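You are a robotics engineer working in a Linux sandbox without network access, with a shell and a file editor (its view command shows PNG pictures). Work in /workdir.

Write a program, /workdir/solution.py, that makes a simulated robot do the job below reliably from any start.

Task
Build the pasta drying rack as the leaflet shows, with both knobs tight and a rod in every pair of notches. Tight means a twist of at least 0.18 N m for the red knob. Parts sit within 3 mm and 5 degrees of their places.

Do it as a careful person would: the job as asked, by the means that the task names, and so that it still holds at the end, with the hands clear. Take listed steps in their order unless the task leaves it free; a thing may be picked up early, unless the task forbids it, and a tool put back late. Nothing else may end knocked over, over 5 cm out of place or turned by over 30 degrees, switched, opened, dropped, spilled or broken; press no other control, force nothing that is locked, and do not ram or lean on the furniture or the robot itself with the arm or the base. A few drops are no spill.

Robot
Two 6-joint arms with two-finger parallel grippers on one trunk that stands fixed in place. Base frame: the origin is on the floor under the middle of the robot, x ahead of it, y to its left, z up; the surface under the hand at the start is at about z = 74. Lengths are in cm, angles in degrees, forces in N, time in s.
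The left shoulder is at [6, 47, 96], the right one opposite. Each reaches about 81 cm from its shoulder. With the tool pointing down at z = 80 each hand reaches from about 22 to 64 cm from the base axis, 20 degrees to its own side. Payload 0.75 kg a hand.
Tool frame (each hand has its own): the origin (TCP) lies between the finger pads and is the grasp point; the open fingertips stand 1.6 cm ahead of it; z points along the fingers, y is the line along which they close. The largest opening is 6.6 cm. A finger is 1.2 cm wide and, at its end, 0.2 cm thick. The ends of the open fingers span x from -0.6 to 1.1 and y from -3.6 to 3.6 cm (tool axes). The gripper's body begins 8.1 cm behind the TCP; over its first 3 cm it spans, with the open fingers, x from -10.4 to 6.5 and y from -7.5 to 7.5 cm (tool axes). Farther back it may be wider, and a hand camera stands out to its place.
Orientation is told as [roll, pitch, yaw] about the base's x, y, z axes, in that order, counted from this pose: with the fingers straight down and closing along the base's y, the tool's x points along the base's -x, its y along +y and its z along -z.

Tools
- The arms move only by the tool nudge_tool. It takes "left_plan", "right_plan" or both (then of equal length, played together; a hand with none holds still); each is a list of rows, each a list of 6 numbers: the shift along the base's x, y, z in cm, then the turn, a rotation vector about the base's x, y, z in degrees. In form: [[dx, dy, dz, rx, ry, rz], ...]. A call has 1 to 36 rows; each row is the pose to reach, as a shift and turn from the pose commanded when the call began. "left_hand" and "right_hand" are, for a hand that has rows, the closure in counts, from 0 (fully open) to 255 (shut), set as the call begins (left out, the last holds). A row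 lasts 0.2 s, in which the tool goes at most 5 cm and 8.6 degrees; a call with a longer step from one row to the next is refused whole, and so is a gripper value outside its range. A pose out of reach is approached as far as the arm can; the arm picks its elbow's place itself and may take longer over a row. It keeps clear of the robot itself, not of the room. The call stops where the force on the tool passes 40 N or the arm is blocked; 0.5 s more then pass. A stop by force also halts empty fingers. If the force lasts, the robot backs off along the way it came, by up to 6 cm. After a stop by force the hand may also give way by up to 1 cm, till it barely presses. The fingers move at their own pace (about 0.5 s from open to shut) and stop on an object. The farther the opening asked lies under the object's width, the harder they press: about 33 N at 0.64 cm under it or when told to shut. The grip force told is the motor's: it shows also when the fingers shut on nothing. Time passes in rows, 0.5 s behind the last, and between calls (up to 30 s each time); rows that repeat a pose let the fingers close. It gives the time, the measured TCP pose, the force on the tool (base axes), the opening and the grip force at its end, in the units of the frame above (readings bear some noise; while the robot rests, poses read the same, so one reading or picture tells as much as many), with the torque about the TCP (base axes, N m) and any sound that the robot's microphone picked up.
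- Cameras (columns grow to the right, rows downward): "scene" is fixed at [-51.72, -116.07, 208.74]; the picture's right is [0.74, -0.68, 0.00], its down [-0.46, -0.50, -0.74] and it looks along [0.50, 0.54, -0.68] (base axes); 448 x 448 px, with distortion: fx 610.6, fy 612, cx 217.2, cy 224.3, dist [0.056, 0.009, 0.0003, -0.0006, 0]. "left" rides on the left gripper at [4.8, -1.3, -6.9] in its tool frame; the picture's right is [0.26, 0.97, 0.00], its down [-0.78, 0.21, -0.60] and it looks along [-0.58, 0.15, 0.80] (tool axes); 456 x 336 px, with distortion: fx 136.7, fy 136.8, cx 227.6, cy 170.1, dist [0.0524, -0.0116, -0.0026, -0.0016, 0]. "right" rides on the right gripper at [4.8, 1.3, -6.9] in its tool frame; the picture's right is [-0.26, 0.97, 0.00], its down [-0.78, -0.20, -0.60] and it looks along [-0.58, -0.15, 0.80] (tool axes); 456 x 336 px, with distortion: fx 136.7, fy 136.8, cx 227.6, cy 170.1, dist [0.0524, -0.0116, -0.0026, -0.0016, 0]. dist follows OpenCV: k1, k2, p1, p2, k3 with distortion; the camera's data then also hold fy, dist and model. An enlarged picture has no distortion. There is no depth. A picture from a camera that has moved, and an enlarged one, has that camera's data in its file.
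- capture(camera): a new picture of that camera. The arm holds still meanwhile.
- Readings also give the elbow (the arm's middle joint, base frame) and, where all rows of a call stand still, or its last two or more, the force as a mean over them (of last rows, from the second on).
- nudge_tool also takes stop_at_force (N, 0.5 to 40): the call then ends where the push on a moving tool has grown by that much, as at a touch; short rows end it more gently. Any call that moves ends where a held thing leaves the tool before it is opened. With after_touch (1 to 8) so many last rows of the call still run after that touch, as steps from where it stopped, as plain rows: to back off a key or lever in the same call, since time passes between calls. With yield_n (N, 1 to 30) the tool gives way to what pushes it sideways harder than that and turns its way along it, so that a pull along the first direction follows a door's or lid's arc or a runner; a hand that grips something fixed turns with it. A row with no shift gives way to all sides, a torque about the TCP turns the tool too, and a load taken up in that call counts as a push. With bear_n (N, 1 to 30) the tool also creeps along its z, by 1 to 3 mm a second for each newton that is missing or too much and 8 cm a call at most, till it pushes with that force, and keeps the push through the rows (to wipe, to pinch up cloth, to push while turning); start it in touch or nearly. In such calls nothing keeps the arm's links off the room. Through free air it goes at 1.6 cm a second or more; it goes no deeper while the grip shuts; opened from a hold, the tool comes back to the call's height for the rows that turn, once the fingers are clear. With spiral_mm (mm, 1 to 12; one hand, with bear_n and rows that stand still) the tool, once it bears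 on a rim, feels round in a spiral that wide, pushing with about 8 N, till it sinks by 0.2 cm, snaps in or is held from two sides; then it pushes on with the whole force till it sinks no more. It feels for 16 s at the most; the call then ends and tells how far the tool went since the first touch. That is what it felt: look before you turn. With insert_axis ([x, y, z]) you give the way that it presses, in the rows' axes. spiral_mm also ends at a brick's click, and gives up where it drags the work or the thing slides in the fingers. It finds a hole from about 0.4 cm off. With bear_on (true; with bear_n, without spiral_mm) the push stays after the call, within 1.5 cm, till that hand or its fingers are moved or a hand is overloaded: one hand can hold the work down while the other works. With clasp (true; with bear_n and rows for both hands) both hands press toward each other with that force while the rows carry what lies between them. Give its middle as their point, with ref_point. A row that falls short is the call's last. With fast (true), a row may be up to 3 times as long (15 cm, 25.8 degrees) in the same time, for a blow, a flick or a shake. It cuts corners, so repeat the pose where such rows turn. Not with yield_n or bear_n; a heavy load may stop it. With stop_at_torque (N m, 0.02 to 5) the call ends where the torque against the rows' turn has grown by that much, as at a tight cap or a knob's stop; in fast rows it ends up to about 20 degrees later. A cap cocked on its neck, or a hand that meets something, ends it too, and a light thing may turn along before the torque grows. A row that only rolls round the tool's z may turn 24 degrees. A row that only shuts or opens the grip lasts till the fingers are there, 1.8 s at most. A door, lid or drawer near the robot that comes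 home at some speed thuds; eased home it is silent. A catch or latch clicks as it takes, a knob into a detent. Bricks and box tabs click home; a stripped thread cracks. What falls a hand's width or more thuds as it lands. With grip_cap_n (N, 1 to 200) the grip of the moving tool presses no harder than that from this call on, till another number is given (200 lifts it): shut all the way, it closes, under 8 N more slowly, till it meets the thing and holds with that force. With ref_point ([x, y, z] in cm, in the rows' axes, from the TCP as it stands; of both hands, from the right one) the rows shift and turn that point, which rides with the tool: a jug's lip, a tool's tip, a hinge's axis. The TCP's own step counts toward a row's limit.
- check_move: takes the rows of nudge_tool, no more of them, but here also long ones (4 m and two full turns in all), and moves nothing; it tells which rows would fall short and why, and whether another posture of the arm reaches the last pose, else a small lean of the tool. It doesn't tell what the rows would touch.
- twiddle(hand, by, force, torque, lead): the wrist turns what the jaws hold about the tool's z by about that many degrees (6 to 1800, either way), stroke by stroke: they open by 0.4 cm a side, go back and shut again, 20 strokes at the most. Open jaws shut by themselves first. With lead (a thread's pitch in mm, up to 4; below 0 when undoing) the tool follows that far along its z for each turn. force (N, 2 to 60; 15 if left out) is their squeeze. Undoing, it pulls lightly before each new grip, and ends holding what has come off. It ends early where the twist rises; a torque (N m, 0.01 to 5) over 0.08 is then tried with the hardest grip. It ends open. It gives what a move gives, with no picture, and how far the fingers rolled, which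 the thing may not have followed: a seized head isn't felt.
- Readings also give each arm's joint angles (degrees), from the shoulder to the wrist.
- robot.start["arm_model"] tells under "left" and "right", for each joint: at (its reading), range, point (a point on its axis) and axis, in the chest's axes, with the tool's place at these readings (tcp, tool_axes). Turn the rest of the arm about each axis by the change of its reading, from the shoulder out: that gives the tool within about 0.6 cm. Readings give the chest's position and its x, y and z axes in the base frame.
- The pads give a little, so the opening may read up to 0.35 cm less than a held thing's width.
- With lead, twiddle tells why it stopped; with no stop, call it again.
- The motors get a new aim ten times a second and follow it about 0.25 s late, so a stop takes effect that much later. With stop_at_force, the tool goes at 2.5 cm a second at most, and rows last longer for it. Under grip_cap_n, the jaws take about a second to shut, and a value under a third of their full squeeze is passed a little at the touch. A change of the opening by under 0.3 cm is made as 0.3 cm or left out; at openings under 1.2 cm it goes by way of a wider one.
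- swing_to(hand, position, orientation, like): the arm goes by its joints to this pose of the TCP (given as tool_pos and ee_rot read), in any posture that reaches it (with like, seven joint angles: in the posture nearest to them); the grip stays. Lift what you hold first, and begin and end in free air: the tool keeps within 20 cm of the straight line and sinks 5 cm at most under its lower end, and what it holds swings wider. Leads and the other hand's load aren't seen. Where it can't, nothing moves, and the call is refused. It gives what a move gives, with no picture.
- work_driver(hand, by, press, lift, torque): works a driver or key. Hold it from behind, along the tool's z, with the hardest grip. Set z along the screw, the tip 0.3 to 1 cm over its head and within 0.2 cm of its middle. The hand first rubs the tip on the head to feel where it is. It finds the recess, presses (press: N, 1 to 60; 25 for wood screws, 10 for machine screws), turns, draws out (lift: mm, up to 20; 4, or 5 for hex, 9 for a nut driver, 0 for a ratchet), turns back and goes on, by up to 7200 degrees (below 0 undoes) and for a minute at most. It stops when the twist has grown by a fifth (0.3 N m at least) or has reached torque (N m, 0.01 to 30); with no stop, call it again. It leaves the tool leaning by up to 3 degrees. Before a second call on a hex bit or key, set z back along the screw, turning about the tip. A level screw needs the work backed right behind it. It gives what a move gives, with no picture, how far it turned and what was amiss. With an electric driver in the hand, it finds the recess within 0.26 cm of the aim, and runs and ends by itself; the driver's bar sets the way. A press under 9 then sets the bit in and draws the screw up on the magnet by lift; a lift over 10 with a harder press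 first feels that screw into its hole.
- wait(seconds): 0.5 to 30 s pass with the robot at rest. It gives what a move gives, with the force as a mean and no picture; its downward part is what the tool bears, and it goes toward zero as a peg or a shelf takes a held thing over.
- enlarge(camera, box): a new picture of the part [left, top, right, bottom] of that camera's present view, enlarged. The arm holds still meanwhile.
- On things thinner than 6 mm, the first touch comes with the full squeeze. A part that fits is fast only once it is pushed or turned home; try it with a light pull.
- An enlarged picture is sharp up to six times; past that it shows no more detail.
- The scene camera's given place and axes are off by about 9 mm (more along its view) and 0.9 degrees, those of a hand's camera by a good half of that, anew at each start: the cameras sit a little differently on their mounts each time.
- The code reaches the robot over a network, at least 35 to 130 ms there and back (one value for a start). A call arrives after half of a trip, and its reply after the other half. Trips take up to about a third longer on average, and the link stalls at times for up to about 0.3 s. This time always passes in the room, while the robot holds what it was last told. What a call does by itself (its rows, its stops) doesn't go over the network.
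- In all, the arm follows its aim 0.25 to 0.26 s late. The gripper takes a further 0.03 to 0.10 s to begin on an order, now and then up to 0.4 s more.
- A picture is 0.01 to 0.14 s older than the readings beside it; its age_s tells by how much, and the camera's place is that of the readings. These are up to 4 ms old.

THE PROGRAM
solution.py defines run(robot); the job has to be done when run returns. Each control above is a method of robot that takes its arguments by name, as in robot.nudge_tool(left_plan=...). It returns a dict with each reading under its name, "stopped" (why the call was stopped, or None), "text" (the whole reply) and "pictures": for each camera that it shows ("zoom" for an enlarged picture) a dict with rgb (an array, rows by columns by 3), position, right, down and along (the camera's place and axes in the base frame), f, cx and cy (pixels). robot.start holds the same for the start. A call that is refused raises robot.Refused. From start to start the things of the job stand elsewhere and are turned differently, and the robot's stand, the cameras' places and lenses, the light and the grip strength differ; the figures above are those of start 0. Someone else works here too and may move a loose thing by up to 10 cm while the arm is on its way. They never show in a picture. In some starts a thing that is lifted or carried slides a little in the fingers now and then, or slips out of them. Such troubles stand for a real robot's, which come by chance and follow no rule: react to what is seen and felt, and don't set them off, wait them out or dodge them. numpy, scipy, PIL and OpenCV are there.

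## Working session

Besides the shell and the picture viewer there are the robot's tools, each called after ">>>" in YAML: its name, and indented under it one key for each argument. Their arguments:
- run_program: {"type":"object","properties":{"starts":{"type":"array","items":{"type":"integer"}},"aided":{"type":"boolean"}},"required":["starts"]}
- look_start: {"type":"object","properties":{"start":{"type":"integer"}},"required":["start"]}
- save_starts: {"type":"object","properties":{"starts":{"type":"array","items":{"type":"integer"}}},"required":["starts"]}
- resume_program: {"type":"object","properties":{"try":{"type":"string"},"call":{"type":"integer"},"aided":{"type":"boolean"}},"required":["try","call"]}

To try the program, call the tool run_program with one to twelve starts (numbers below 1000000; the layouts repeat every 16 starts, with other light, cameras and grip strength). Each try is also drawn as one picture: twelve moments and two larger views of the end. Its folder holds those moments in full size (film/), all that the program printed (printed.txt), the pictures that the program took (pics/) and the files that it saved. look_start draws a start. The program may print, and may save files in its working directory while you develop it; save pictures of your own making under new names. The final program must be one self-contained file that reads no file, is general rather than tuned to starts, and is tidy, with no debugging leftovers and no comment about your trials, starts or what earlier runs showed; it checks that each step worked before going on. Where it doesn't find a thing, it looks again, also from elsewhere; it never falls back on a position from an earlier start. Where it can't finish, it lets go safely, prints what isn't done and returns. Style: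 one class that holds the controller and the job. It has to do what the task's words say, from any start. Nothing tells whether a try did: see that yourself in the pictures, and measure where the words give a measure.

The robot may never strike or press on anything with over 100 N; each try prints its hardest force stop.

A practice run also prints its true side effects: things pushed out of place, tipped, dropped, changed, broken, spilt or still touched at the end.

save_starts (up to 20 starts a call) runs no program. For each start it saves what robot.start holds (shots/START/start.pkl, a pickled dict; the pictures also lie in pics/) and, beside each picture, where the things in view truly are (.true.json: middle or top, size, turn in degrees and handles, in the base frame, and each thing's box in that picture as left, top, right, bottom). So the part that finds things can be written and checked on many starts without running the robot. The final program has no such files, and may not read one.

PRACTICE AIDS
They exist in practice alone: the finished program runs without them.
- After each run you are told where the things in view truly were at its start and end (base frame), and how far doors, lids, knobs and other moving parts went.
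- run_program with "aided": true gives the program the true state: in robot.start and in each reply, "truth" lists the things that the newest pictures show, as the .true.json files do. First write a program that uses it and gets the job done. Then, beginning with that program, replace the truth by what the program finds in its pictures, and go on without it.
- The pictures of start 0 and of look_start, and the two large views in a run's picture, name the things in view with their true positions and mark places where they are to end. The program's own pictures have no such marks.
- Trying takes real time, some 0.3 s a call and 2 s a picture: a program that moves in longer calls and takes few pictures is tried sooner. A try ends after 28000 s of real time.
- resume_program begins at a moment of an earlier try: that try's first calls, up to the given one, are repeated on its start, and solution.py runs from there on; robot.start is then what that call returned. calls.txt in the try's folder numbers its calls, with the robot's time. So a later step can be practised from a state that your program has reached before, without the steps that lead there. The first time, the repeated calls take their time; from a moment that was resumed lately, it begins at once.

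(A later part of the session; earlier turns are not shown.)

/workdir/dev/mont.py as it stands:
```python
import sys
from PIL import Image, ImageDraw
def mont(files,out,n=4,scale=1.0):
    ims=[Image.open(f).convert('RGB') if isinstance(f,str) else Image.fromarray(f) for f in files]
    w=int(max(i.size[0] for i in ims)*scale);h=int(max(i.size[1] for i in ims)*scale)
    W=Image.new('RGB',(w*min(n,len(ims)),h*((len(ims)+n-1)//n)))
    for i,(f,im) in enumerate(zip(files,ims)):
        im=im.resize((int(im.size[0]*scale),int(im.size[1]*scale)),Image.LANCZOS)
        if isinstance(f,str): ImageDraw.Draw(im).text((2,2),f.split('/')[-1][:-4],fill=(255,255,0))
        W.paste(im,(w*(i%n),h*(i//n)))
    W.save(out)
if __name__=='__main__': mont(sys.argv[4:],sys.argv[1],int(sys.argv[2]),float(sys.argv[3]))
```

```bash
cd /workdir; sed -n 440,760p runs/057_start200/log.txt | grep -v 'out of sight' | sed 's/  */ /g; s/ q \[[^]]*\]//; s/\[ /[/g; s/ \]/]/g' | cut -c1-170 | grep -v "^\[[0-9]* [0-9]*s\] *nudge" | head -230
```

```text
[189 226s] v 61 base 1 OK q=0.85/0.51 n=112 d [-0.1 0.17 0.06 0.17 0.14 -0.08]
[189 226s] v 61 tray 1 OK q=0.85/0.53 n=319 d [-0.14 0.16 -0.07 0. 0.11 -0.16]
[189 226s] v 61 upright 1 OK q=0.81/0.51 n=75 d [0.03 -0.03 0.03 -0.03 0.51 0.1]
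[189 226s] v 61 upright 2 OK q=0.87/0.50 n=27 d [-0.05 0.01 0.03 0.03 0.07 0.39]
[190 228s] drive right 3 1.9s at [52.09 -58.5 99.01] miss [0.19 -0.1 0.03 0.03 -0.03 -0.28] F [-9.6, 2.5, -4.4] o 2.53
[191 228s] drive right 1 0.8s at [52.23 -58.59 99.07] miss [-0.01 0.02 -0.06 0.08 -0.05 0.01] F [-1.1, -1.0, -1.0] o 2.53
[191 228s] settled True [0.03 -0.01 -0.03 0.3 0.31 -0.]
[192 228s] v 62 bearer 2 OK q=0.82/0.54 n=90 d [0. -0. -0. 0. -0.01 0.]
[192 228s] rating bearer 2 0.64 [50.91 -58.55 98.1]
[192 228s] v 62 base 1 OK q=0.81/0.50 n=131 d [0.12 -0.01 0.06 0.05 0.02 -0.04]
[192 228s] v 62 tray 1 OK q=0.84/0.58 n=427 d [-0.07 0.06 -0.04 -0.25 0.32 -0.03]
[193 230s] drive right 1 1.5s at [52.4 -58.58 97.82] miss [-0.13 -0.05 -0.11 -0.06 0.18 0.02] F [2.7, 0.0, 3.2] o 2.53
[194 231s] drive right 1 0.7s at [52.34 -58.69 97.77] miss [-0.06 0.06 0.05 0.19 0.11 -0.12] F [1.8, -0.6, -0.4] o 2.53
[194 231s] settled True [-0.07 0.07 -0.06 0.27 -0.06 -0.13]
[195 232s] drive right 1 1.0s at [52.32 -58.57 96.66] miss [-0.05 -0.07 -0. -0.08 0.15 -0.04] F [2.1, -0.7, 1.9] o 2.53
[196 233s] drive right 1 1.0s at [52.24 -58.73 95.73] miss [0.02 0.1 -0.2 0.17 0.19 0.12] F [0.7, -0.2, 5.3] o 2.53
[198 235s] pushed 10 [52.36 -58.58 95.69] [-0.4, -0.8, 9.3]
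[198 235s] LOWERED bearer True [0.11 0.07 0.05 0.11 -0.36 -0.27] radial [0.07 0.1]
[200 237s] drive right 5 1.5s at [51.97 -58.46 101.54] miss [0.17 -0.13 -0.01 -0.03 -0.24 -0.02] F [-1.0, 0.0, -4.3] o 3.64
[201 237s] v 63 base 1 OK q=0.81/0.53 n=162 d [0.09 -0.11 0.02 -0.12 0.04 0.08]
[201 237s] v 63 tray 1 OK q=0.85/0.55 n=405 d [-0.09 -0.01 -0.1 -0.24 0.17 -0.03]
[201 237s] v 63 upright 1 OK q=0.77/0.50 n=52 d [0.02 -0.04 -0.01 0.04 -0.05 -0.04]
[201 237s] v 63 bearer 2 OK q=0.85/0.57 n=161 d [0.03 0.05 -0. -0.18 0.08 -0.17]
[201 237s] v 63 bearer 2 OK q=0.85/0.60 n=162 d [0.01 0.01 0. -0.11 0.01 -0.]
[201 237s] FILLED bearer 2 0.05 [0.02 0.03 -0. -0.3 0.06 -0.13]
[201 237s] DUMP f04.pkl call 201
[201 237s] TRUE [('rack base', [50.3, -47.9, 75.5]), ('notched bearer', [49.7, -59.3, 94.5])]
[201 237s] FILL bearer
[201 237s] GRASP right bearer 1 4
[202 242s] drive right 29 4.8s at [44.23 -9.05 81.95] miss [-0.17 -0.29 -0.14 -0.43 0.29 0.14] F [0.8, 1.8, 2.2] o 4.63
[202 242s] settled True [-0.18 -0.3 -0.15 -0.43 0.29 0.14]
[203 242s] v 64 bearer 1 OK q=0.85/0.52 n=166 d [0.03 0.01 -0.14 0.01 -0.03 -0.41]
[203 242s] rating bearer 1 0.67 [44.19 -8.01 74.89]
[203 242s] rating bearer 1 0.67 [44.19 -8.01 74.89]
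[203 242s] AGAIN 64 bearer 1 0.67
[204 244s] drive right 2 1.7s at [43.97 -9.38 79.32] miss [0.08 0.08 -0.02 -0.04 -0.09 -0.2] F [0.9, 1.6, 3.1] o 4.63
[204 244s] settled True [0.08 0.08 -0.02 -0.04 -0.09 -0.2]
[205 244s] v 65 bearer 1 OK q=0.84/0.53 n=158 d [-0.01 0.04 -0.06 -0.02 -0.01 0.02]
[205 244s] rating bearer 1 0.67 [44.15 -8.01 74.89]
[205 244s] rating bearer 1 0.67 [44.15 -8.01 74.89]
[205 244s] AGAIN 65 bearer 1 0.67
[206 246s] drive right 3 2.3s at [44.03 -9.54 75.75] miss [-0.02 0.23 0.05 0.17 -0.16 0.29] F [-6.5, -5.9, 1.8] o 4.63
[206 246s] settled True [-0.01 0.24 0.05 0.17 -0.16 0.29]
[207 247s] gripped 2.56
[208 248s] drive right 5 1.4s at [43.98 -9.53 81.23] miss [0.06 -0. 0.48 0.6 -0.46 -0.24] F [-0.6, 0.0, -5.4] o 2.56
[209 248s] v 66 bearer 1 OK q=0.85/0.60 n=101 d [-0.01 0.02 -0.08 -0.02 -0.22 0.13]
[209 248s] rating bearer 1 0.67 [44.12 -8.03 80.31]
[210 252s] drive right 22 3.9s at [53.51 -35.63 99.85] miss [-0.1 0.09 -0.39 -0.12 0.83 0.05] F [-8.4, -1.1, -2.7] o 2.56
[211 253s] drive right 3 1.2s at [53.29 -39.55 99.18] miss [-0.04 0.01 0.09 -0.21 -0.17 0.1] F [11.4, 1.5, 0.3] o 2.56
[212 253s] v 67 bearer 1 OK q=0.86/0.56 n=85 d [0. -0. -0. 0.03 -0.05 0.04]
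[212 253s] rating bearer 1 0.66 [51.78 -39.5 98.28]
[212 253s] v 67 base 1 OK q=0.86/0.53 n=101 d [0.03 0.08 0.09 0.06 -0.2 0.03]
[212 253s] v 67 tray 1 OK q=0.82/0.50 n=151 d [0.03 0.06 -0.02 0. 0.01 0.12]
[212 253s] v 67 upright 1 OK q=0.86/0.50 n=61 d [0.03 -0.01 0.01 -0.03 -0.03 -0.05]
[212 253s] v 67 upright 2 OK q=0.82/0.53 n=89 d [-0. 0.01 -0.02 0.01 -0.14 -0.48]
[212 253s] v 67 bearer 2 OK q=0.70/0.50 n=26 d [0.05 -0. 0.03 -0.04 -0.04 0.04]
[213 255s] drive right 3 1.6s at [53.29 -35.5 98.79] miss [0.2 -0.03 0.07 0.19 -0.29 0.17] F [-10.2, -3.4, -2.7] o 2.56
[214 256s] drive right 1 0.8s at [53.42 -35.49 98.87] miss [0.04 -0.02 -0.08 0.04 -0.21 -0.07] F [-6.5, -2.1, -3.6] o 2.56
[214 256s] settled True [0.07 -0.04 -0.01 0.25 -0.01 -0.08]
[215 256s] v 68 bearer 1 OK q=0.86/0.57 n=97 d [0. -0. -0. 0.04 0. -0.01]
[215 256s] rating bearer 1 0.67 [51.91 -35.44 97.96]
[215 256s] v 68 base 1 OK q=0.86/0.52 n=108 d [0.03 0. 0.08 0.01 -0.23 -0.03]
[215 256s] v 68 tray 1 OK q=0.81/0.51 n=197 d [0.07 0.03 -0.01 -0.07 -0.07 0.08]
[215 256s] v 68 upright 1 OK q=0.87/0.50 n=36 d [0.01 -0.02 0. 0.07 -0. 0.05]
[215 256s] v 68 upright 2 OK q=0.73/0.30 n=12 d [-0. -0.01 -0. 0.02 -0. 0.01]
[216 257s] drive right 1 1.5s at [53.6 -35.46 97.6] miss [-0.1 -0.09 -0.07 -0.01 0.7 -0.17] F [2.5, 1.0, 2.4] o 2.56
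[217 258s] drive right 1 0.8s at [53.32 -35.52 97.58] miss [0.16 -0.02 0.03 -0.03 -0.49 0.02] F [-4.3, -1.0, -2.5] o 2.56
[218 259s] drive right 1 0.8s at [53.49 -35.56 97.59] miss [-0.01 0.02 -0.01 -0.06 0.02 0.06] F [-1.6, -0.7, -0.7] o 2.56
[218 259s] settled True [-0. 0.01 -0.05 0.19 0.36 0.04]
[219 260s] drive right 1 1.0s at [53.8 -35.55 97.09] miss [-0.3 -0.01 -0.61 -0.32 1.05 -0.] F [3.3, 0.0, 10.3] o 2.58
[221 262s] pushed 5.0 [53.57 -35.62 96.32] [-7.6, -2.1, 0.8]
[222 263s] drive right 1 1.0s at [53.89 -35.62 96.14] miss [-0.39 0.07 -0.77 -0.16 0.87 0.02] F [8.5, 1.7, 10.3] o 2.56
[224 265s] pushed 5.0 [53.82 -35.63 96.12] [-0.8, -0.6, 6.8]
[225 265s] v 69 bearer 1 OK q=0.42/0.06 n=86 d [-0.07 0.05 -0.3 0.08 2.8 -0.61]
[225 265s] rating bearer 1 0.28 [52.32 -35.52 94.87]
[225 265s] rating bearer 1 0.25 [41.84 -34.89 95.17]
[225 265s] rating bearer 1 0.25 [42.54 -34.93 95.15]
[225 265s] rating bearer 1 0.26 [43.94 -35.02 95.11]
[225 265s] rating bearer 1 0.28 [44.64 -35.06 95.09]
[225 265s] rating bearer 1 0.26 [46.03 -35.14 95.05]
[225 265s] rating bearer 1 0.26 [46.73 -35.18 95.03]
[225 265s] rating bearer 1 0.26 [47.43 -35.23 95.01]
[225 265s] rating bearer 1 0.28 [54.42 -35.64 94.81]
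[225 265s] rating bearer 1 0.26 [56.51 -35.77 94.75]
[225 265s] rating bearer 1 0.29 [57.21 -35.81 94.73]
[225 265s] rating bearer 1 0.26 [57.91 -35.85 94.71]
[225 265s] rating bearer 1 0.29 [59.3 -35.94 94.67]
[225 265s] rating bearer 1 0.28 [60. -35.98 94.65]
[227 272s] pushed 10 [53.88 -35.63 96.08] [6.1, 2.5, 9.8]
[227 272s] LOWERED bearer True [0.37 -0. 0.28 0.64 1.32 -0.84] radial [0.34 0.14]
[229 274s] drive right 5 1.4s at [53.72 -35.58 101.69] miss [-0.17 -0.04 0.17 0.02 -0.27 0.06] F [-9.9, -1.8, -4.1] o 3.66
[230 274s] v 70 base 1 OK q=0.82/0.52 n=140 d [-0. 0.01 0.06 0. -0.15 0.03]
[230 274s] v 70 tray 1 OK q=0.74/0.43 n=242 d [0.04 0.03 -0.04 -0.04 -0.03 0.02]
[230 274s] v 70 upright 1 OK q=0.87/0.50 n=46 d [0.01 0. 0. 0.09 0.01 0.06]
[230 274s] v 70 upright 2 BAD q=0.36/0.12 n=56 d [0.02 0.01 0. -0.01 0.04 -0.06]
[230 274s] v 70 bearer 2 OK q=0.72/0.50 n=33 d [0.04 0.01 0.01 -0.07 -0.02 0.12]
[230 274s] v 70 bearer 1 OK q=0.55/0.07 n=166 d [-0. 0. 0.09 0.09 -0.11 -0.77]
[230 274s] v 70 bearer 1 OK q=0.79/0.39 n=95 d [0.05 0. 1.2 1.08 24.99 0.1]
[230 274s] SETBACK RuntimeError('bearer 1 seems not to sit') ['assemble', 'fill']
[230 274s] DUMP set230.pkl call 230
[231 278s] drive right 24 3.9s at [32.96 -50.29 104.2] miss [0.04 -0.01 -0.2 0.24 1.14 0.13] F [6.4, -0.4, 2.1] o 3.66
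[232 280s] drive left 23 2.4s at [28.67 11.97 104.] miss [0.33 0.03 -0. 0.2 0.21 0.33] F [-3.6, 6.8, -2.8] o 6.6
[234 282s] drive left 10 1.8s at [44.09 12.03 104.1] miss [-0.09 -0.03 -0.1 -0.04 -0.15 -0.24] F [-6.2, 6.9, -3.3] o 6.6
[236 284s] drive left 22 2.3s at [44. 40.02 104.3] miss [-0. -0.02 -0.3 -0.14 0.38 -0.26] F [8.3, -1.6, 2.9] o 6.6
[238 286s] drive left 10 1.6s at [29.22 39.95 104.26] miss [-0.22 0.05 -0.26 0.46 0.3 0.28] F [5.7, -2.3, 1.4] o 6.6
[240 289s] drive right 34 3.1s at [43.93 -9.12 103.53] miss [0.07 0.12 0.47 0.5 -0.78 0.1] F [-8.2, -10.1, -4.9] o 6.55
[242 291s] drive right 11 1.7s at [29.33 -8.94 104.07] miss [-0.33 -0.06 -0.07 0.03 0.3 0.14] F [5.4, 9.1, 2.6] o 6.55
[244 293s] drive right 21 2.0s at [29.03 -32.89 104.17] miss [-0.03 -0.11 -0.17 -0.39 0.42 -0.31] F [4.1, 4.4, 2.9] o 6.55
[246 295s] drive right 11 1.7s at [43.79 -33.11 106.55] miss [0.21 0.11 0.45 0.33 -0.81 0.] F [-6.4, -2.0, -3.1] o 6.55
[248 297s] drive right 17 2.1s at [43.98 -57.96 104.28] miss [0.02 -0.04 -0.28 0.43 0.48 0.3] F [8.0, -2.2, 1.3] o 6.55
[250 298s] drive right 10 1.7s at [29.19 -57.94 103.98] miss [-0.19 -0.06 0.02 -0.08 0.29 -0.12] F [5.1, -1.8, 1.1] o 6.55
[251 298s] rating base 1 0.69 [51.44 -47.14 75.62]
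[251 298s] rating base 1 0.64 [51.67 -47. 75.53]
[251 298s] v 79 base 1 OK q=0.82/0.53 n=138 d [-0.08 -0.04 0.06 0.14 0.12 -0.11]
[251 298s] v 78 base 1 OK q=0.84/0.51 n=103 d [0.11 0.04 0.04 0.1 -0.15 0.05]
[251 298s] v 80 base 1 OK q=0.82/0.50 n=87 d [0.02 0.11 0.09 0.16 0.06 -0.1]
[251 298s] INSPECT
[252 301s] drive left 5 2.6s at [32.77 42.35 103.5] miss [0.23 -0.05 0.5 -0.25 -0.94 -0.17] F [-5.1, 1.0, -1.3] o 6.6
[253 303s] drive right 24 2.0s at [52.74 -54.45 105.68] miss [0.18 0.13 0.06 -0.16 -0.76 -0.29] F [-11.7, 1.4, -5.4] o 6.55
[254 303s] v 81 base 1 OK q=0.79/0.45 n=137 d [0.1 -0.02 -0.01 -0.04 -0.07 0.05]
[254 303s] v 81 tray 1 OK q=0.87/0.51 n=276 d [-0.1 0.01 -0.03 -0.05 0.11 0.04]
[254 303s] v 81 upright 1 OK q=0.81/0.50 n=31 d [-0.02 0.03 0.01 -0.04 -0.1 0.]
[254 303s] v 81 bearer 2 OK q=0.85/0.55 n=122 d [-0.01 0.03 -0.04 -0.05 -0.1 -0.03]
[254 303s] v 81 bearer 1 OK q=0.85/0.50 n=41 d [-0.01 -0.02 -0.05 -0.15 0.15 -0.07]
[255 307s] drive right 13 4.0s at [53.85 -39.85 105.44] miss [-0.07 0.04 0.21 -0.19 -0.13 0.01] F [-11.5, -1.5, -4.4] o 6.55
[256 307s] v 82 base 1 OK q=0.79/0.51 n=126 d [-0.01 0.06 -0. 0.06 0.01 -0.04]
[256 307s] v 82 tray 1 OK q=0.87/0.51 n=216 d [-0.04 0.02 -0.03 -0. 0.02 -0.07]
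[256 307s] v 82 upright 1 OK q=0.87/0.50 n=11 d [0.01 0.01 0. 0.02 -0.01 0.]
[256 307s] v 82 upright 2 OK q=0.74/0.49 n=31 d [0.03 0.01 -0. -0.03 0.06 -0.04]
[256 307s] v 82 bearer 2 OK q=0.65/0.50 n=88 d [0.02 -0.01 -0.03 0.06 -0.03 0.1]
[256 307s] v 82 bearer 1 OK q=0.85/0.60 n=93 d [-0.02 -0.01 0.06 -0.19 0.09 0.18]
[256 307s] TRAY [-0.07 -0.14 -0.08 0.61 0.13 0.04] h [-0.1 -0.06 -0.03 -0.14]
[256 307s] TRAY [-0.07 -0.14 -0.08 0.61 0.13 0.04] h [-0.1 -0.06 -0.03 -0.14]
[256 307s] seat tray 1 0.20 own [-0.13 0.07 -0.08] base [-0.07 -0.14 -0.08 0.61 0.13 0.04]
[256 307s] seat upright 1 0.08 own [-0. -0.02 0.07] base [0.02 -0. 0.07 -0.01 0.02 0.09]
[256 307s] seat upright 2 0.05 own [0.03 0.04 0.03] base [-0.04 0.03 0.03 0.06 0. -0.19]
[256 307s] seat bearer 2 0.06 own [0.03 0.04 -0.01] base [0.03 0.01 0.06 -0.34 -0.1 0.2]
[256 307s] INSPECTED 4 lost []
[256 307s] rating bearer 1 0.6 [52.35 -35.59 95.75]
[256 307s] rating knob 1 0.29 [51.03 -5.54 75.1]
[256 307s] rating knob 2 0.66 [40.85 -30.48 75.1]
[256 307s] rating rod 1 0.69 [55.45 43.37 75.01]
[256 307s] rating rod 2 0.67 [53.93 13.29 75.55]
[256 307s] rating rod 3 0.67 [53.72 16.49 75.57]
[256 307s] rating rod 4 0.66 [54.15 10.09 75.6]
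[256 307s] rating rod 5 0.66 [53.51 19.69 75.56]
[256 307s] rating rod 6 0.67 [53.31 22.89 75.56]
[256 307s] rating rod 7 0.68 [52.63 32.49 75.73]
[256 307s] rating rod 8 0.68 [52.82 29.3 75.68]
[256 307s] rating knob 1 0.65 [50.33 -5.67 75.1]
[256 307s] v 75 knob 1 OK q=0.85/0.50 n=33 d [-0.1 -0.18 -0.01 -0.01 0.01 -0.01]
[256 307s] v 72 knob 1 OK q=0.86/0.50 n=38 d [0.05 0.01 -0.01 0.01 -0.02 0.02]
[256 307s] v 78 knob 1 OK q=0.86/0.50 n=43 d [-0.07 -0.03 -0.05 -0.06 0.06 0.04]
[256 307s] right bias [-0.74 0.28 -0.59 4.23 -2.52 0.76] sd [0.09 0.06 0.09 0.04 0.06 0.11] cam [4.95 1.21 -6.58]
[256 307s] left bias [1.42 -0.18 0.24 -1.01 0.49 1.02] sd [0.09 0.14 0.22 0.11 0.18 0.15] cam [4.55 -1.17 -7.49]
[256 307s] base 1 [51.35 -47.17 75.62] -92.7 on None
[256 307s] tray 1 [51.21 -47.09 77.51] -92.6 on base 1
[256 307s] upright 1 [50.84 -58.64 85.62] 53.2 on base 1
[256 307s] upright 2 [51.94 -35.6 85.47] 68.9 on base 1
[256 307s] bearer 1 [52.37 -35.59 95.76] -3.3 on None
[256 307s] bearer 2 [50.9 -58.56 94.72] -2.5 on upright 1
[256 307s] knob 1 [50.25 -5.84 75.1] -0.0 on None
[256 307s] knob 2 [40.85 -30.48 75.1] 0.0 on None
[256 307s] rod 1 [55.45 43.37 75.01] 171.9 on None
[256 307s] rod 2 [53.92 13.29 75.55] 3.6 on None
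[256 307s] rod 3 [53.72 16.49 75.57] 3.6 on None
[256 307s] rod 4 [54.15 10.09 75.6] 3.7 on None
[256 307s] rod 5 [53.51 19.69 75.57] 3.7 on None
[256 307s] rod 6 [53.31 22.89 75.56] 3.6 on None
[256 307s] rod 7 [52.63 32.49 75.73] 3.7 on None
[256 307s] rod 8 [52.82 29.3 75.68] 3.8 on None
[256 307s] DUMP stock256.pkl call 256
[256 307s] FILL bearer
[256 307s] GRASP right bearer 1 0
[257 312s] drive right 6 4.6s at [54.06 -35.62 102.29] miss [-0.05 -0.08 -0.05 0.07 0.29 0.16] F [-13.1, -3.4, -5.9] o 4.56
[257 312s] settled True [-0.06 -0.08 -0.05 0.07 0.29 0.16]
[258 312s] v 83 bearer 1 OK q=0.87/0.58 n=121 d [0.06 0.01 0.01 -0.18 0.02 -0.07]
[258 312s] rating bearer 1 0.69 [52.43 -35.59 95.75]
[258 312s] rating bearer 1 0.69 [52.43 -35.59 95.75]
[258 312s] AGAIN 83 bearer 1 0.69
[259 313s] drive right 2 1.7s at [53.83 -35.69 99.72] miss [0.01 0.02 0.01 -0.1 0.26 0.12] F [11.3, 3.7, 1.9] o 4.56
[259 313s] settled True [0. 0.02 0.02 -0.1 0.25 0.12]
[260 313s] v 84 bearer 1 OK q=0.86/0.58 n=91 d [0. 0.02 -0.03 -0.13 0.02 -0.01]
[260 313s] rating bearer 1 0.67 [52.42 -35.57 95.74]
[260 313s] rating bearer 1 0.67 [52.42 -35.57 95.74]
[260 313s] AGAIN 84 bearer 1 0.67
[261 316s] drive right 3 2.4s at [53.62 -35.79 96.74] miss [-0.1 0.17 -0.5 0.01 0.3 0.16] F [8.5, 2.1, 2.5] o 4.56
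[262 316s] drive right 1 0.8s at [53.49 -35.61 95.83] miss [0.03 -0.02 0.41 -0.15 -0.38 0.] F [2.3, 0.5, 2.6] o 4.56
[262 316s] settled False [0.04 -0.02 0.41 -0.15 -0.38 0.]
[263 317s] gripped 2.55
[264 319s] drive right 5 1.4s at [53.44 -35.64 101.32] miss [-0.01 -0.01 0.49 0.2 -0.43 -0.12] F [-9.3, -2.5, -5.3] o 2.55
[265 319s] v 85 bearer 1 OK q=0.85/0.60 n=64 d [-0.04 -0.01 0.02 -0.25 0.37 -0.09]
[265 319s] rating bearer 1 0.64 [52.4 -35.58 101.28]
[266 321s] drive right 17 1.9s at [52.96 -35.49 99.42] miss [-0.09 -0.11 -0.36 -0.11 0.03 0.17] F [9.5, 3.4, 0.3] o 2.55
[267 322s] drive right 3 1.2s at [52.55 -39.72 98.93] miss [0.13 0.13 -0.07 0.09 0.17 -0.07] F [8.6, 1.9, 1.1] o 2.55
[268 322s] v 86 bearer 1 OK q=0.86/0.56 n=57 d [-0. -0. 0. -0.14 0.04 -0.01]
[268 322s] rating bearer 1 0.63 [51.63 -39.68 98.44]
[268 322s] v 86 base 1 OK q=0.87/0.52 n=57 d [-0.04 0.03 0.05 0.05 -0.07 0.03]
[268 322s] v 86 tray 1 OK q=0.86/0.50 n=137 d [-0.02 0.08 -0.01 0.07 0.03 0.13]
[268 322s] v 86 upright 1 OK q=0.86/0.50 n=23 d [0.05 -0.03 0.02 0.06 -0.06 -0.02]
[268 322s] v 86 upright 2 OK q=0.82/0.55 n=126 d [-0.01 0.03 -0.05 0.04 -0.14 -0.01]
[268 322s] v 86 bearer 2 OK q=0.87/0.50 n=55 d [0.03 -0.01 0.02 0.07 0.06 0.03]
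[269 324s] drive right 3 2.0s at [52.6 -35.48 98.29] miss [0.27 -0.08 0.15 0.2 -0.41 0.11] F [-8.1, -2.8, -1.6] o 2.55
[270 325s] drive right 1 0.8s at [52.82 -35.45 98.36] miss [0.01 -0.06 0.02 -0.19 -0.11 0.11] F [-1.9, -0.7, -2.2] o 2.55
[270 325s] settled True [0.05 -0.11 0.09 0.12 0.18 0.19]
[271 325s] v 87 bearer 1 OK q=0.86/0.55 n=64 d [0. -0. -0. -0.04 -0. -0.02]
[271 325s] rating bearer 1 0.63 [51.9 -35.4 97.87]
[271 325s] v 87 base 1 OK q=0.86/0.50 n=74 d [-0.03 -0.05 0.04 -0.01 -0.08 -0.04]
[271 325s] v 87 tray 1 OK q=0.84/0.50 n=118 d [0.04 0.04 -0.07 -0.16 0.07 -0.23]
[271 325s] v 87 bearer 2 OK q=0.87/0.50 n=23 d [0.01 -0. 0. 0.01 0. -0.]
[272 326s] drive right 1 1.5s at [53.12 -35.46 97.19] miss [-0.24 -0.09 -0.08 -0.09 0.71 -0.26] F [0.7, 0.8, 2.1] o 2.55
[273 327s] drive right 1 0.8s at [52.76 -35.59 97.04] miss [0.12 0.04 0.07 0.18 -0.33 -0.08] F [-0.9, -0.1, -3.2] o 2.55
[274 328s] drive right 1 0.8s at [52.84 -35.61 97.11] miss [0.04 0.06 -0.03 -0.08 -0.32 -0.06] F [-5.4, -1.0, -3.0] o 2.55
[274 328s] settled True [0.05 0.06 -0. 0.01 -0.29 -0.03]
[275 329s] drive right 1 1.0s at [53.35 -35.61 96.87] miss [-0.47 0.05 -0.8 -0.2 1.64 0.03] F [0.9, -0.1, 9.1] o 2.55
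[277 331s] pushed 5.0 [53.19 -35.63 96.36] [-1.5, -0.7, 6.4]
[278 332s] drive right 2 0.9s at [53.48 -35.58 95.95] miss [-0.6 0.03 -1.01 -0.4 1.92 -0.02] F [0.4, -0.2, 10.9] o 2.58
[280 334s] pushed 5.0 [53.39 -35.53 95.7] [-0.3, -0.6, 13.1]
[281 334s] v 88 bearer 1 BAD q=0.24/0.02 n=55 d [-0.82 0.07 -0.45 -0.16 19.57 0.07]
[281 334s] SETBACK RuntimeError('bearer 1 does not show in the right hand') ['assemble', 'fill', 'fit_part', '<genexpr>', 'insert', 'lower_into', 'engaged', 'in_hand']
[281 334s] DUMP set281.pkl call 281
[282 345s] drive right 17 11.4s at [33.22 -50.53 104.25] miss [-0.22 0.23 -0.25 0.45 0.84 0.29] F [6.0, -0.9, 0.4] o 2.55
[283 348s] drive left 21 2.1s at [24.97 15.89 103.95] miss [0.03 0.11 0.05 0.1 0.19 0.28] F [-3.6, 6.0, -3.0] o 6.6
[285 349s] drive left 9 1.7s at [39.91 16.22 104.09] miss [0.09 -0.22 -0.09 0.05 -0.1 -0.1] F [-6.3, 5.7, -3.1] o 6.6
[287 352s] drive left 21 2.3s at [40.36 44.02 104.34] miss [-0.36 -0.02 -0.34 0.03 0.44 -0.17] F [7.5, -1.3, 2.3] o 6.6
[289 353s] drive left 10 1.7s at [25.02 43.89 103.97] miss [-0.02 0.11 0.03 -0.23 0.53 0.01] F [4.9, -0.3, 2.3] o 6.6
[291 356s] drive right 36 3.3s at [39.62 -4.89 103.61] miss [0.38 -0.11 0.39 0.45 -0.77 -0.28] F [-6.8, -11.0, -5.3] o 2.55
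[293 358s] drive right 10 1.8s at [25.29 -4.8 104.07] miss [-0.29 -0.2 -0.07 -0.1 0.36 0.31] F [5.3, 11.6, 2.5] o 2.55
[295 360s] drive right 23 2.0s at [25.03 -29.08 104.07] miss [-0.03 0.08 -0.07 -0.56 0.81 -0.05] F [3.4, 4.0, 1.8] o 2.55
[297 362s] drive right 10 1.7s at [39.57 -29.1 103.18] miss [0.43 0.1 0.82 0.28 -1.36 0.16] F [-4.8, -2.5, -1.8] o 2.55
```

View /workdir/runs/057_start200/film.png

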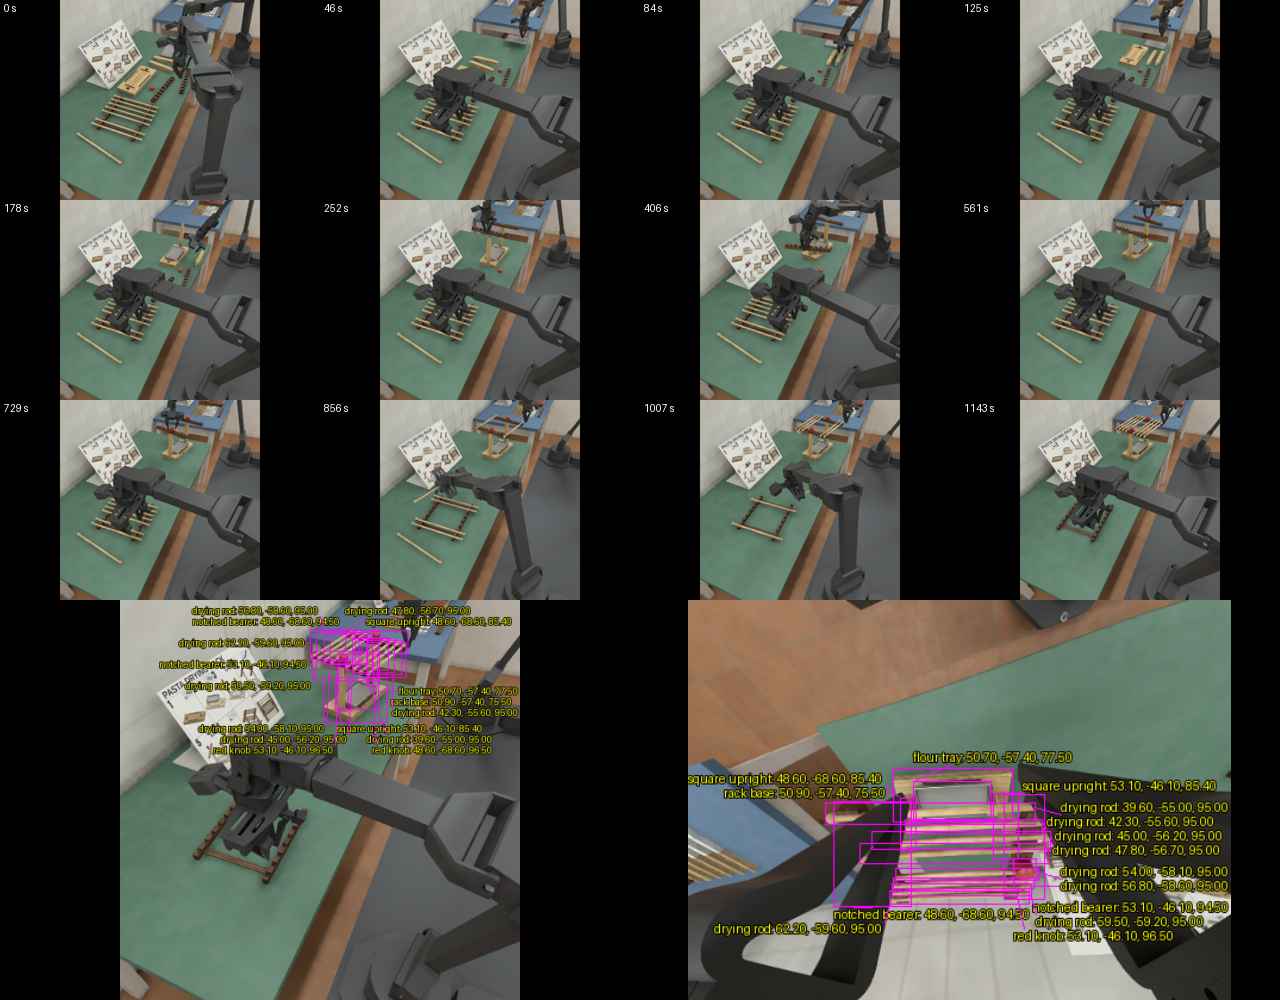

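```bash
cd /workdir; ls runs/057_start200 | grep -c jpg; python3 dev/mont.py /tmp/m.png 3 1.0 runs/057_start200/v0{67,68,69,70,86,87,88}.jpg 2>&1 || ls runs/057_start200 | sed -n 30,60p; sed -n 1,140p src/a_head.py
```

```text
246
"""Builds the pasta drying rack: tray, uprights, bearers, knobs and rods, in the leaflet's order.

Every part has a small 3-D model whose edges are fitted to the hand cameras' pictures. One Kalman
filter holds the poses of the parts together with the joint offsets and camera mounts of both arms,
so the arms calibrate themselves while they work. Lengths are in cm, angles in radians unless named
otherwise, and a pose is a 4x4 matrix.
"""
from itertools import islice
from types import SimpleNamespace

import cv2
import numpy as np
from scipy.linalg import eigvalsh
from scipy.sparse.csgraph import shortest_path
from scipy.spatial.transform import Rotation

HANDS = ("right", "left")
TABLE_Z, PLATFORM_X, PLATFORM_Z, PLATFORM_MARGIN = 74.0, 16.5, 83.5, 2.0
SHOULDER = {"right": np.array([6.0, -47.0, 96.0]), "left": np.array([6.0, 47.0, 96.0])}
UPPER_ARM, FOREARM, HAND, ELBOW_BEND = np.hypot(30, 5.955), 30.0, 20.0, np.arctan2(5.955, 30)
JOINT_LIMITS = np.radians([[-100, -60, 2, -172, -102, -172], [100, 69, 172, 172, 123, 172]])
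JOINT_SIGNS = {"right": np.ones(6), "left": np.array([-1, 1, 1, -1, 1, -1])}
JOINT_STICTION = np.radians([0.12, 0.73, 0.34, 0.12, 0.2, 0.15])
SMALLEST_STEP = np.radians([0.11, 0.05, 0.05, 0.06, 0.06, 0.1])
JOINT_STIFFNESS = 100 * np.array([43, 265, 300, 10, 37, 10.0])  # N cm per radian
TUCKED = np.radians([-10, 85])  # shoulder and elbow with the hand high and drawn in
JOINT_LEVERS = np.array([45, 45, 35, 15, 20, 10])
TOOL_DOWN = np.diag([-1.0, 1.0, -1.0, 1.0])
MAX_OPENING = 6.6
FINGERTIP = np.array([0.3, 0.0, 1.46])
APPROACH, RELEASE, FORK, SITE_LIMIT = 6.0, 1.1, 0.8, 40
TOUCH = 25  # N; beyond what the joints' friction makes of the force reading
PICTURE = np.array([456, 336])
CELL = 1 / 3
MAP_X, MAP_Y = np.meshgrid(np.arange(14, 92, CELL), np.arange(-95, 85, CELL), indexing="ij")

PINE, WALNUT, RED, STEEL, BLACK, ANY, GREEN = range(7)

BASE_TOP, SOCKET_X, SOCKET_HALF = 2.6, 11.5, 1.03
POST_LENGTH, FOOT_TENON, HEAD_TENON, STUD = 17.0, 2.0, 1.72, 0.8
BEARER_TOP, NOTCH_FLOOR, NOTCH_HALF = 1.8, 0.9, 0.55
NOTCHES = (3.2, 6.0, 8.8, 11.6)
ROD_RADIUS, BEAD_RADIUS = 0.5, 0.73
CAUGHT = 0.55  # a knob's height over its bearer once the thread has taken

# Rough hulls for keeping clear: the corners of a box, and a radius round it.
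HULLS = {"base": ((-14, -6.5, 0), (14, 6.5, 2.9), 0.0), "tray": ((-9, -5, 0), (9, 5, 1.8), 0.0),
         "upright": ((-1.3, -1.3, -2), (1.3, 1.3, 19.2), 0.0), "bearer": ((-12.9, -1.3, 0), (12.9, 1.3, 1.8), 0.0),
         "knob": ((-0.4, -0.4, 1.1), (0.4, 0.4, 1.1), 1.15), "rod": ((0, 0, -14), (0, 0, 14), 0.55)}
# Fitting: the leading point; its height over the seat where it is just clear, where the close fit begins and where it is
# let go; how well to aim; where to look from; and how hard to press.
FITTING = {kind: SimpleNamespace(**dict(zip("tip clear entry last play degrees view force".split(), values)))
           for kind, *values in (
    ("upright", (0, 0, -FOOT_TENON), FOOT_TENON, FOOT_TENON, -0.1, 0.08, 0.7, (0, 0, -3), 10),
    ("bearer", (0, 0, 0), BEARER_TOP + STUD, HEAD_TENON, -0.1, 0.08, 0.7, (0, 4, 0), 10),
    ("knob", (0, 0, 0), STUD, STUD, CAUGHT, 0.06, 1.0, (-2.5, 0, 0), 4),
    ("rod", (0, 0, 0), 1.0, 1.0, 0.15, 0.13, 0.45, (0, 0, -1), 0))}
# How much farther from the camera each try aims, since a socket looks too near from the side.
BEYOND = {"upright": (0.17, 0.0, 0.38, 0.17)}
# How far, and by how many degrees, a part may have slid in the fingers and still be fitted.
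SLID = {"tray": (2.5, 15), "upright": (2.5, 12), "bearer": (1, 12), "knob": (0.4, 5), "rod": (3, 15)}
# The points by which a part's seat is judged.
MARKS = {"tray": [(9, 0, 0), (-9, 0, 0), (0, 5, 0), (0, -5, 0)], "upright": [(0, 0, 0), (0, 0, 5)], "bearer": [(5, 0, 0), (-5, 0, 0)],
         "knob": [(0, 0, 0), (0, 0, 2)], "rod": [(0, 0, SOCKET_X), (0, 0, -SOCKET_X)]}
# How far askew a part may sit in the fingers, in degrees about the tool's axes; flat faces lie square to the pads.
ASKEW = {"tray": (3, 3, 1.5), "upright": (0.35, 3, 0.5), "bearer": (0.35, 3, 0.5), "knob": (3, 3, 1.5), "rod": (3, 3, 0.35)}
SLIPPED = {kind: ((0.4, 0.1, 0.4), np.add(degrees, (0.3, 1, 0.5))) for kind, degrees in ASKEW.items()}
# How loosely a part lies in its seat: shifts and degrees, in its own axes.
SEATED = {"tray": ((0.2, 0.2, 0.1), (1.5, 0.8, 0.7)), "upright": ((0.03, 0.03, 0.06), (0.7, 0.7, 1)),
          "bearer": ((0.04, 0.04, 0.06), (0.5, 0.3, 1.2)), "knob": ((0.03, 0.03, 0.08), 0.2), "rod": ((0.04, 0.04, 0.15), 0.15)}
MISFIT = 0.45
STROKE = 160  # degrees either way
TWIST_ENOUGH, TWIST_AIM = 0.22, 0.28  # N m; a weak grip may slip short of the aim
PART_COUNTS = {"base": 1, "tray": 1, "upright": 2, "bearer": 2, "knob": 2, "rod": 8}


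def shift(x=0.0, y=0.0, z=0.0):
    """Pose(s) of a pure translation."""
    place = np.stack(np.broadcast_arrays(x, y, z), -1)
    pose = np.tile(np.eye(4), place.shape[:-1] + (1, 1))
    pose[..., :3, 3] = place
    return pose


def turn(axis, angle):
    """Pose(s) of a rotation about the x, y or z axis."""
    i, j = {"x": (1, 2), "y": (2, 0), "z": (0, 1)}[axis]
    pose = np.tile(np.eye(4), np.shape(angle) + (1, 1))
    pose[..., i, i] = pose[..., j, j] = np.cos(angle)
    pose[..., j, i] = np.sin(angle)
    pose[..., i, j] = -np.sin(angle)
    return pose


def spin(axis, degrees):
    return turn(axis, np.radians(degrees))


def invert(pose):
    return np.linalg.inv(pose)


def carry(pose, points):
    """Points of a frame, told in the frame that the pose(s) are given in."""
    return points @ np.swapaxes(pose[..., :3, :3], -1, -2) + pose[..., None, :3, 3]


def to_pose(twist):
    """Pose from a shift and a rotation vector."""
    pose = shift(*twist[:3])
    pose[:3, :3] = cv2.Rodrigues(np.array(twist[3:], float))[0]
    return pose


def to_twist(pose):
    return np.r_[pose[:3, 3], Rotation.from_matrix(pose[:3, :3]).as_rotvec()]


def gap(start, end):
    """Shift and turn, in the base's axes, that lead from one pose to another."""
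    return np.r_[end[:3, 3] - start[:3, 3], Rotation.from_matrix(end[:3, :3] @ start[:3, :3].T).as_rotvec()]


def advance(pose, step):
    """The pose after a shift and turn given in the base's axes."""
    moved = to_pose(step) @ pose
    moved[:3, 3] = pose[:3, 3] + step[:3]
    return moved


def adjoint(pose):
    """Matrix that takes a small twist from a frame to its parent frame."""
    matrix = np.zeros((6, 6))
    matrix[:3, :3] = matrix[3:, 3:] = pose[:3, :3]
    matrix[:3, 3:] = np.cross(pose[:3, 3], pose[:3, :3].T).T
    return matrix


def variance(shifts, degrees):
    """Covariance of a twist from the standard deviations of its shifts and turns."""
```

```bash
cd /workdir; ls runs/057_start200 | grep jpg | sed -n 60,72p; cat dev/mont.py; ls -la /tmp/m.png
```

```text
v060.jpg
v061.jpg
v062.jpg
v063.jpg
v064.jpg
v065.jpg
v066.jpg
v067.jpg
v068.jpg
v069.jpg
v070.jpg
v071.jpg
v072.jpg
import sys
from PIL import Image, ImageDraw
def mont(files,out,n=4,scale=1.0):
    ims=[Image.open(f).convert('RGB') if isinstance(f,str) else Image.fromarray(f) for f in files]
    w=int(max(i.size[0] for i in ims)*scale);h=int(max(i.size[1] for i in ims)*scale)
    W=Image.new('RGB',(w*min(n,len(ims)),h*((len(ims)+n-1)//n)))
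    for i,(f,im) in enumerate(zip(files,ims)):
        im=im.resize((int(im.size[0]*scale),int(im.size[1]*scale)),Image.LANCZOS)
        if isinstance(f,str): ImageDraw.Draw(im).text((2,2),f.split('/')[-1][:-4],fill=(255,255,0))
        W.paste(im,(w*(i%n),h*(i//n)))
    W.save(out)
if __name__=='__main__': mont(sys.argv[4:],sys.argv[1],int(sys.argv[2]),float(sys.argv[3]))
-rw-r--r-- 1 agent agent 1259483 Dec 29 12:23 /tmp/m.png
```

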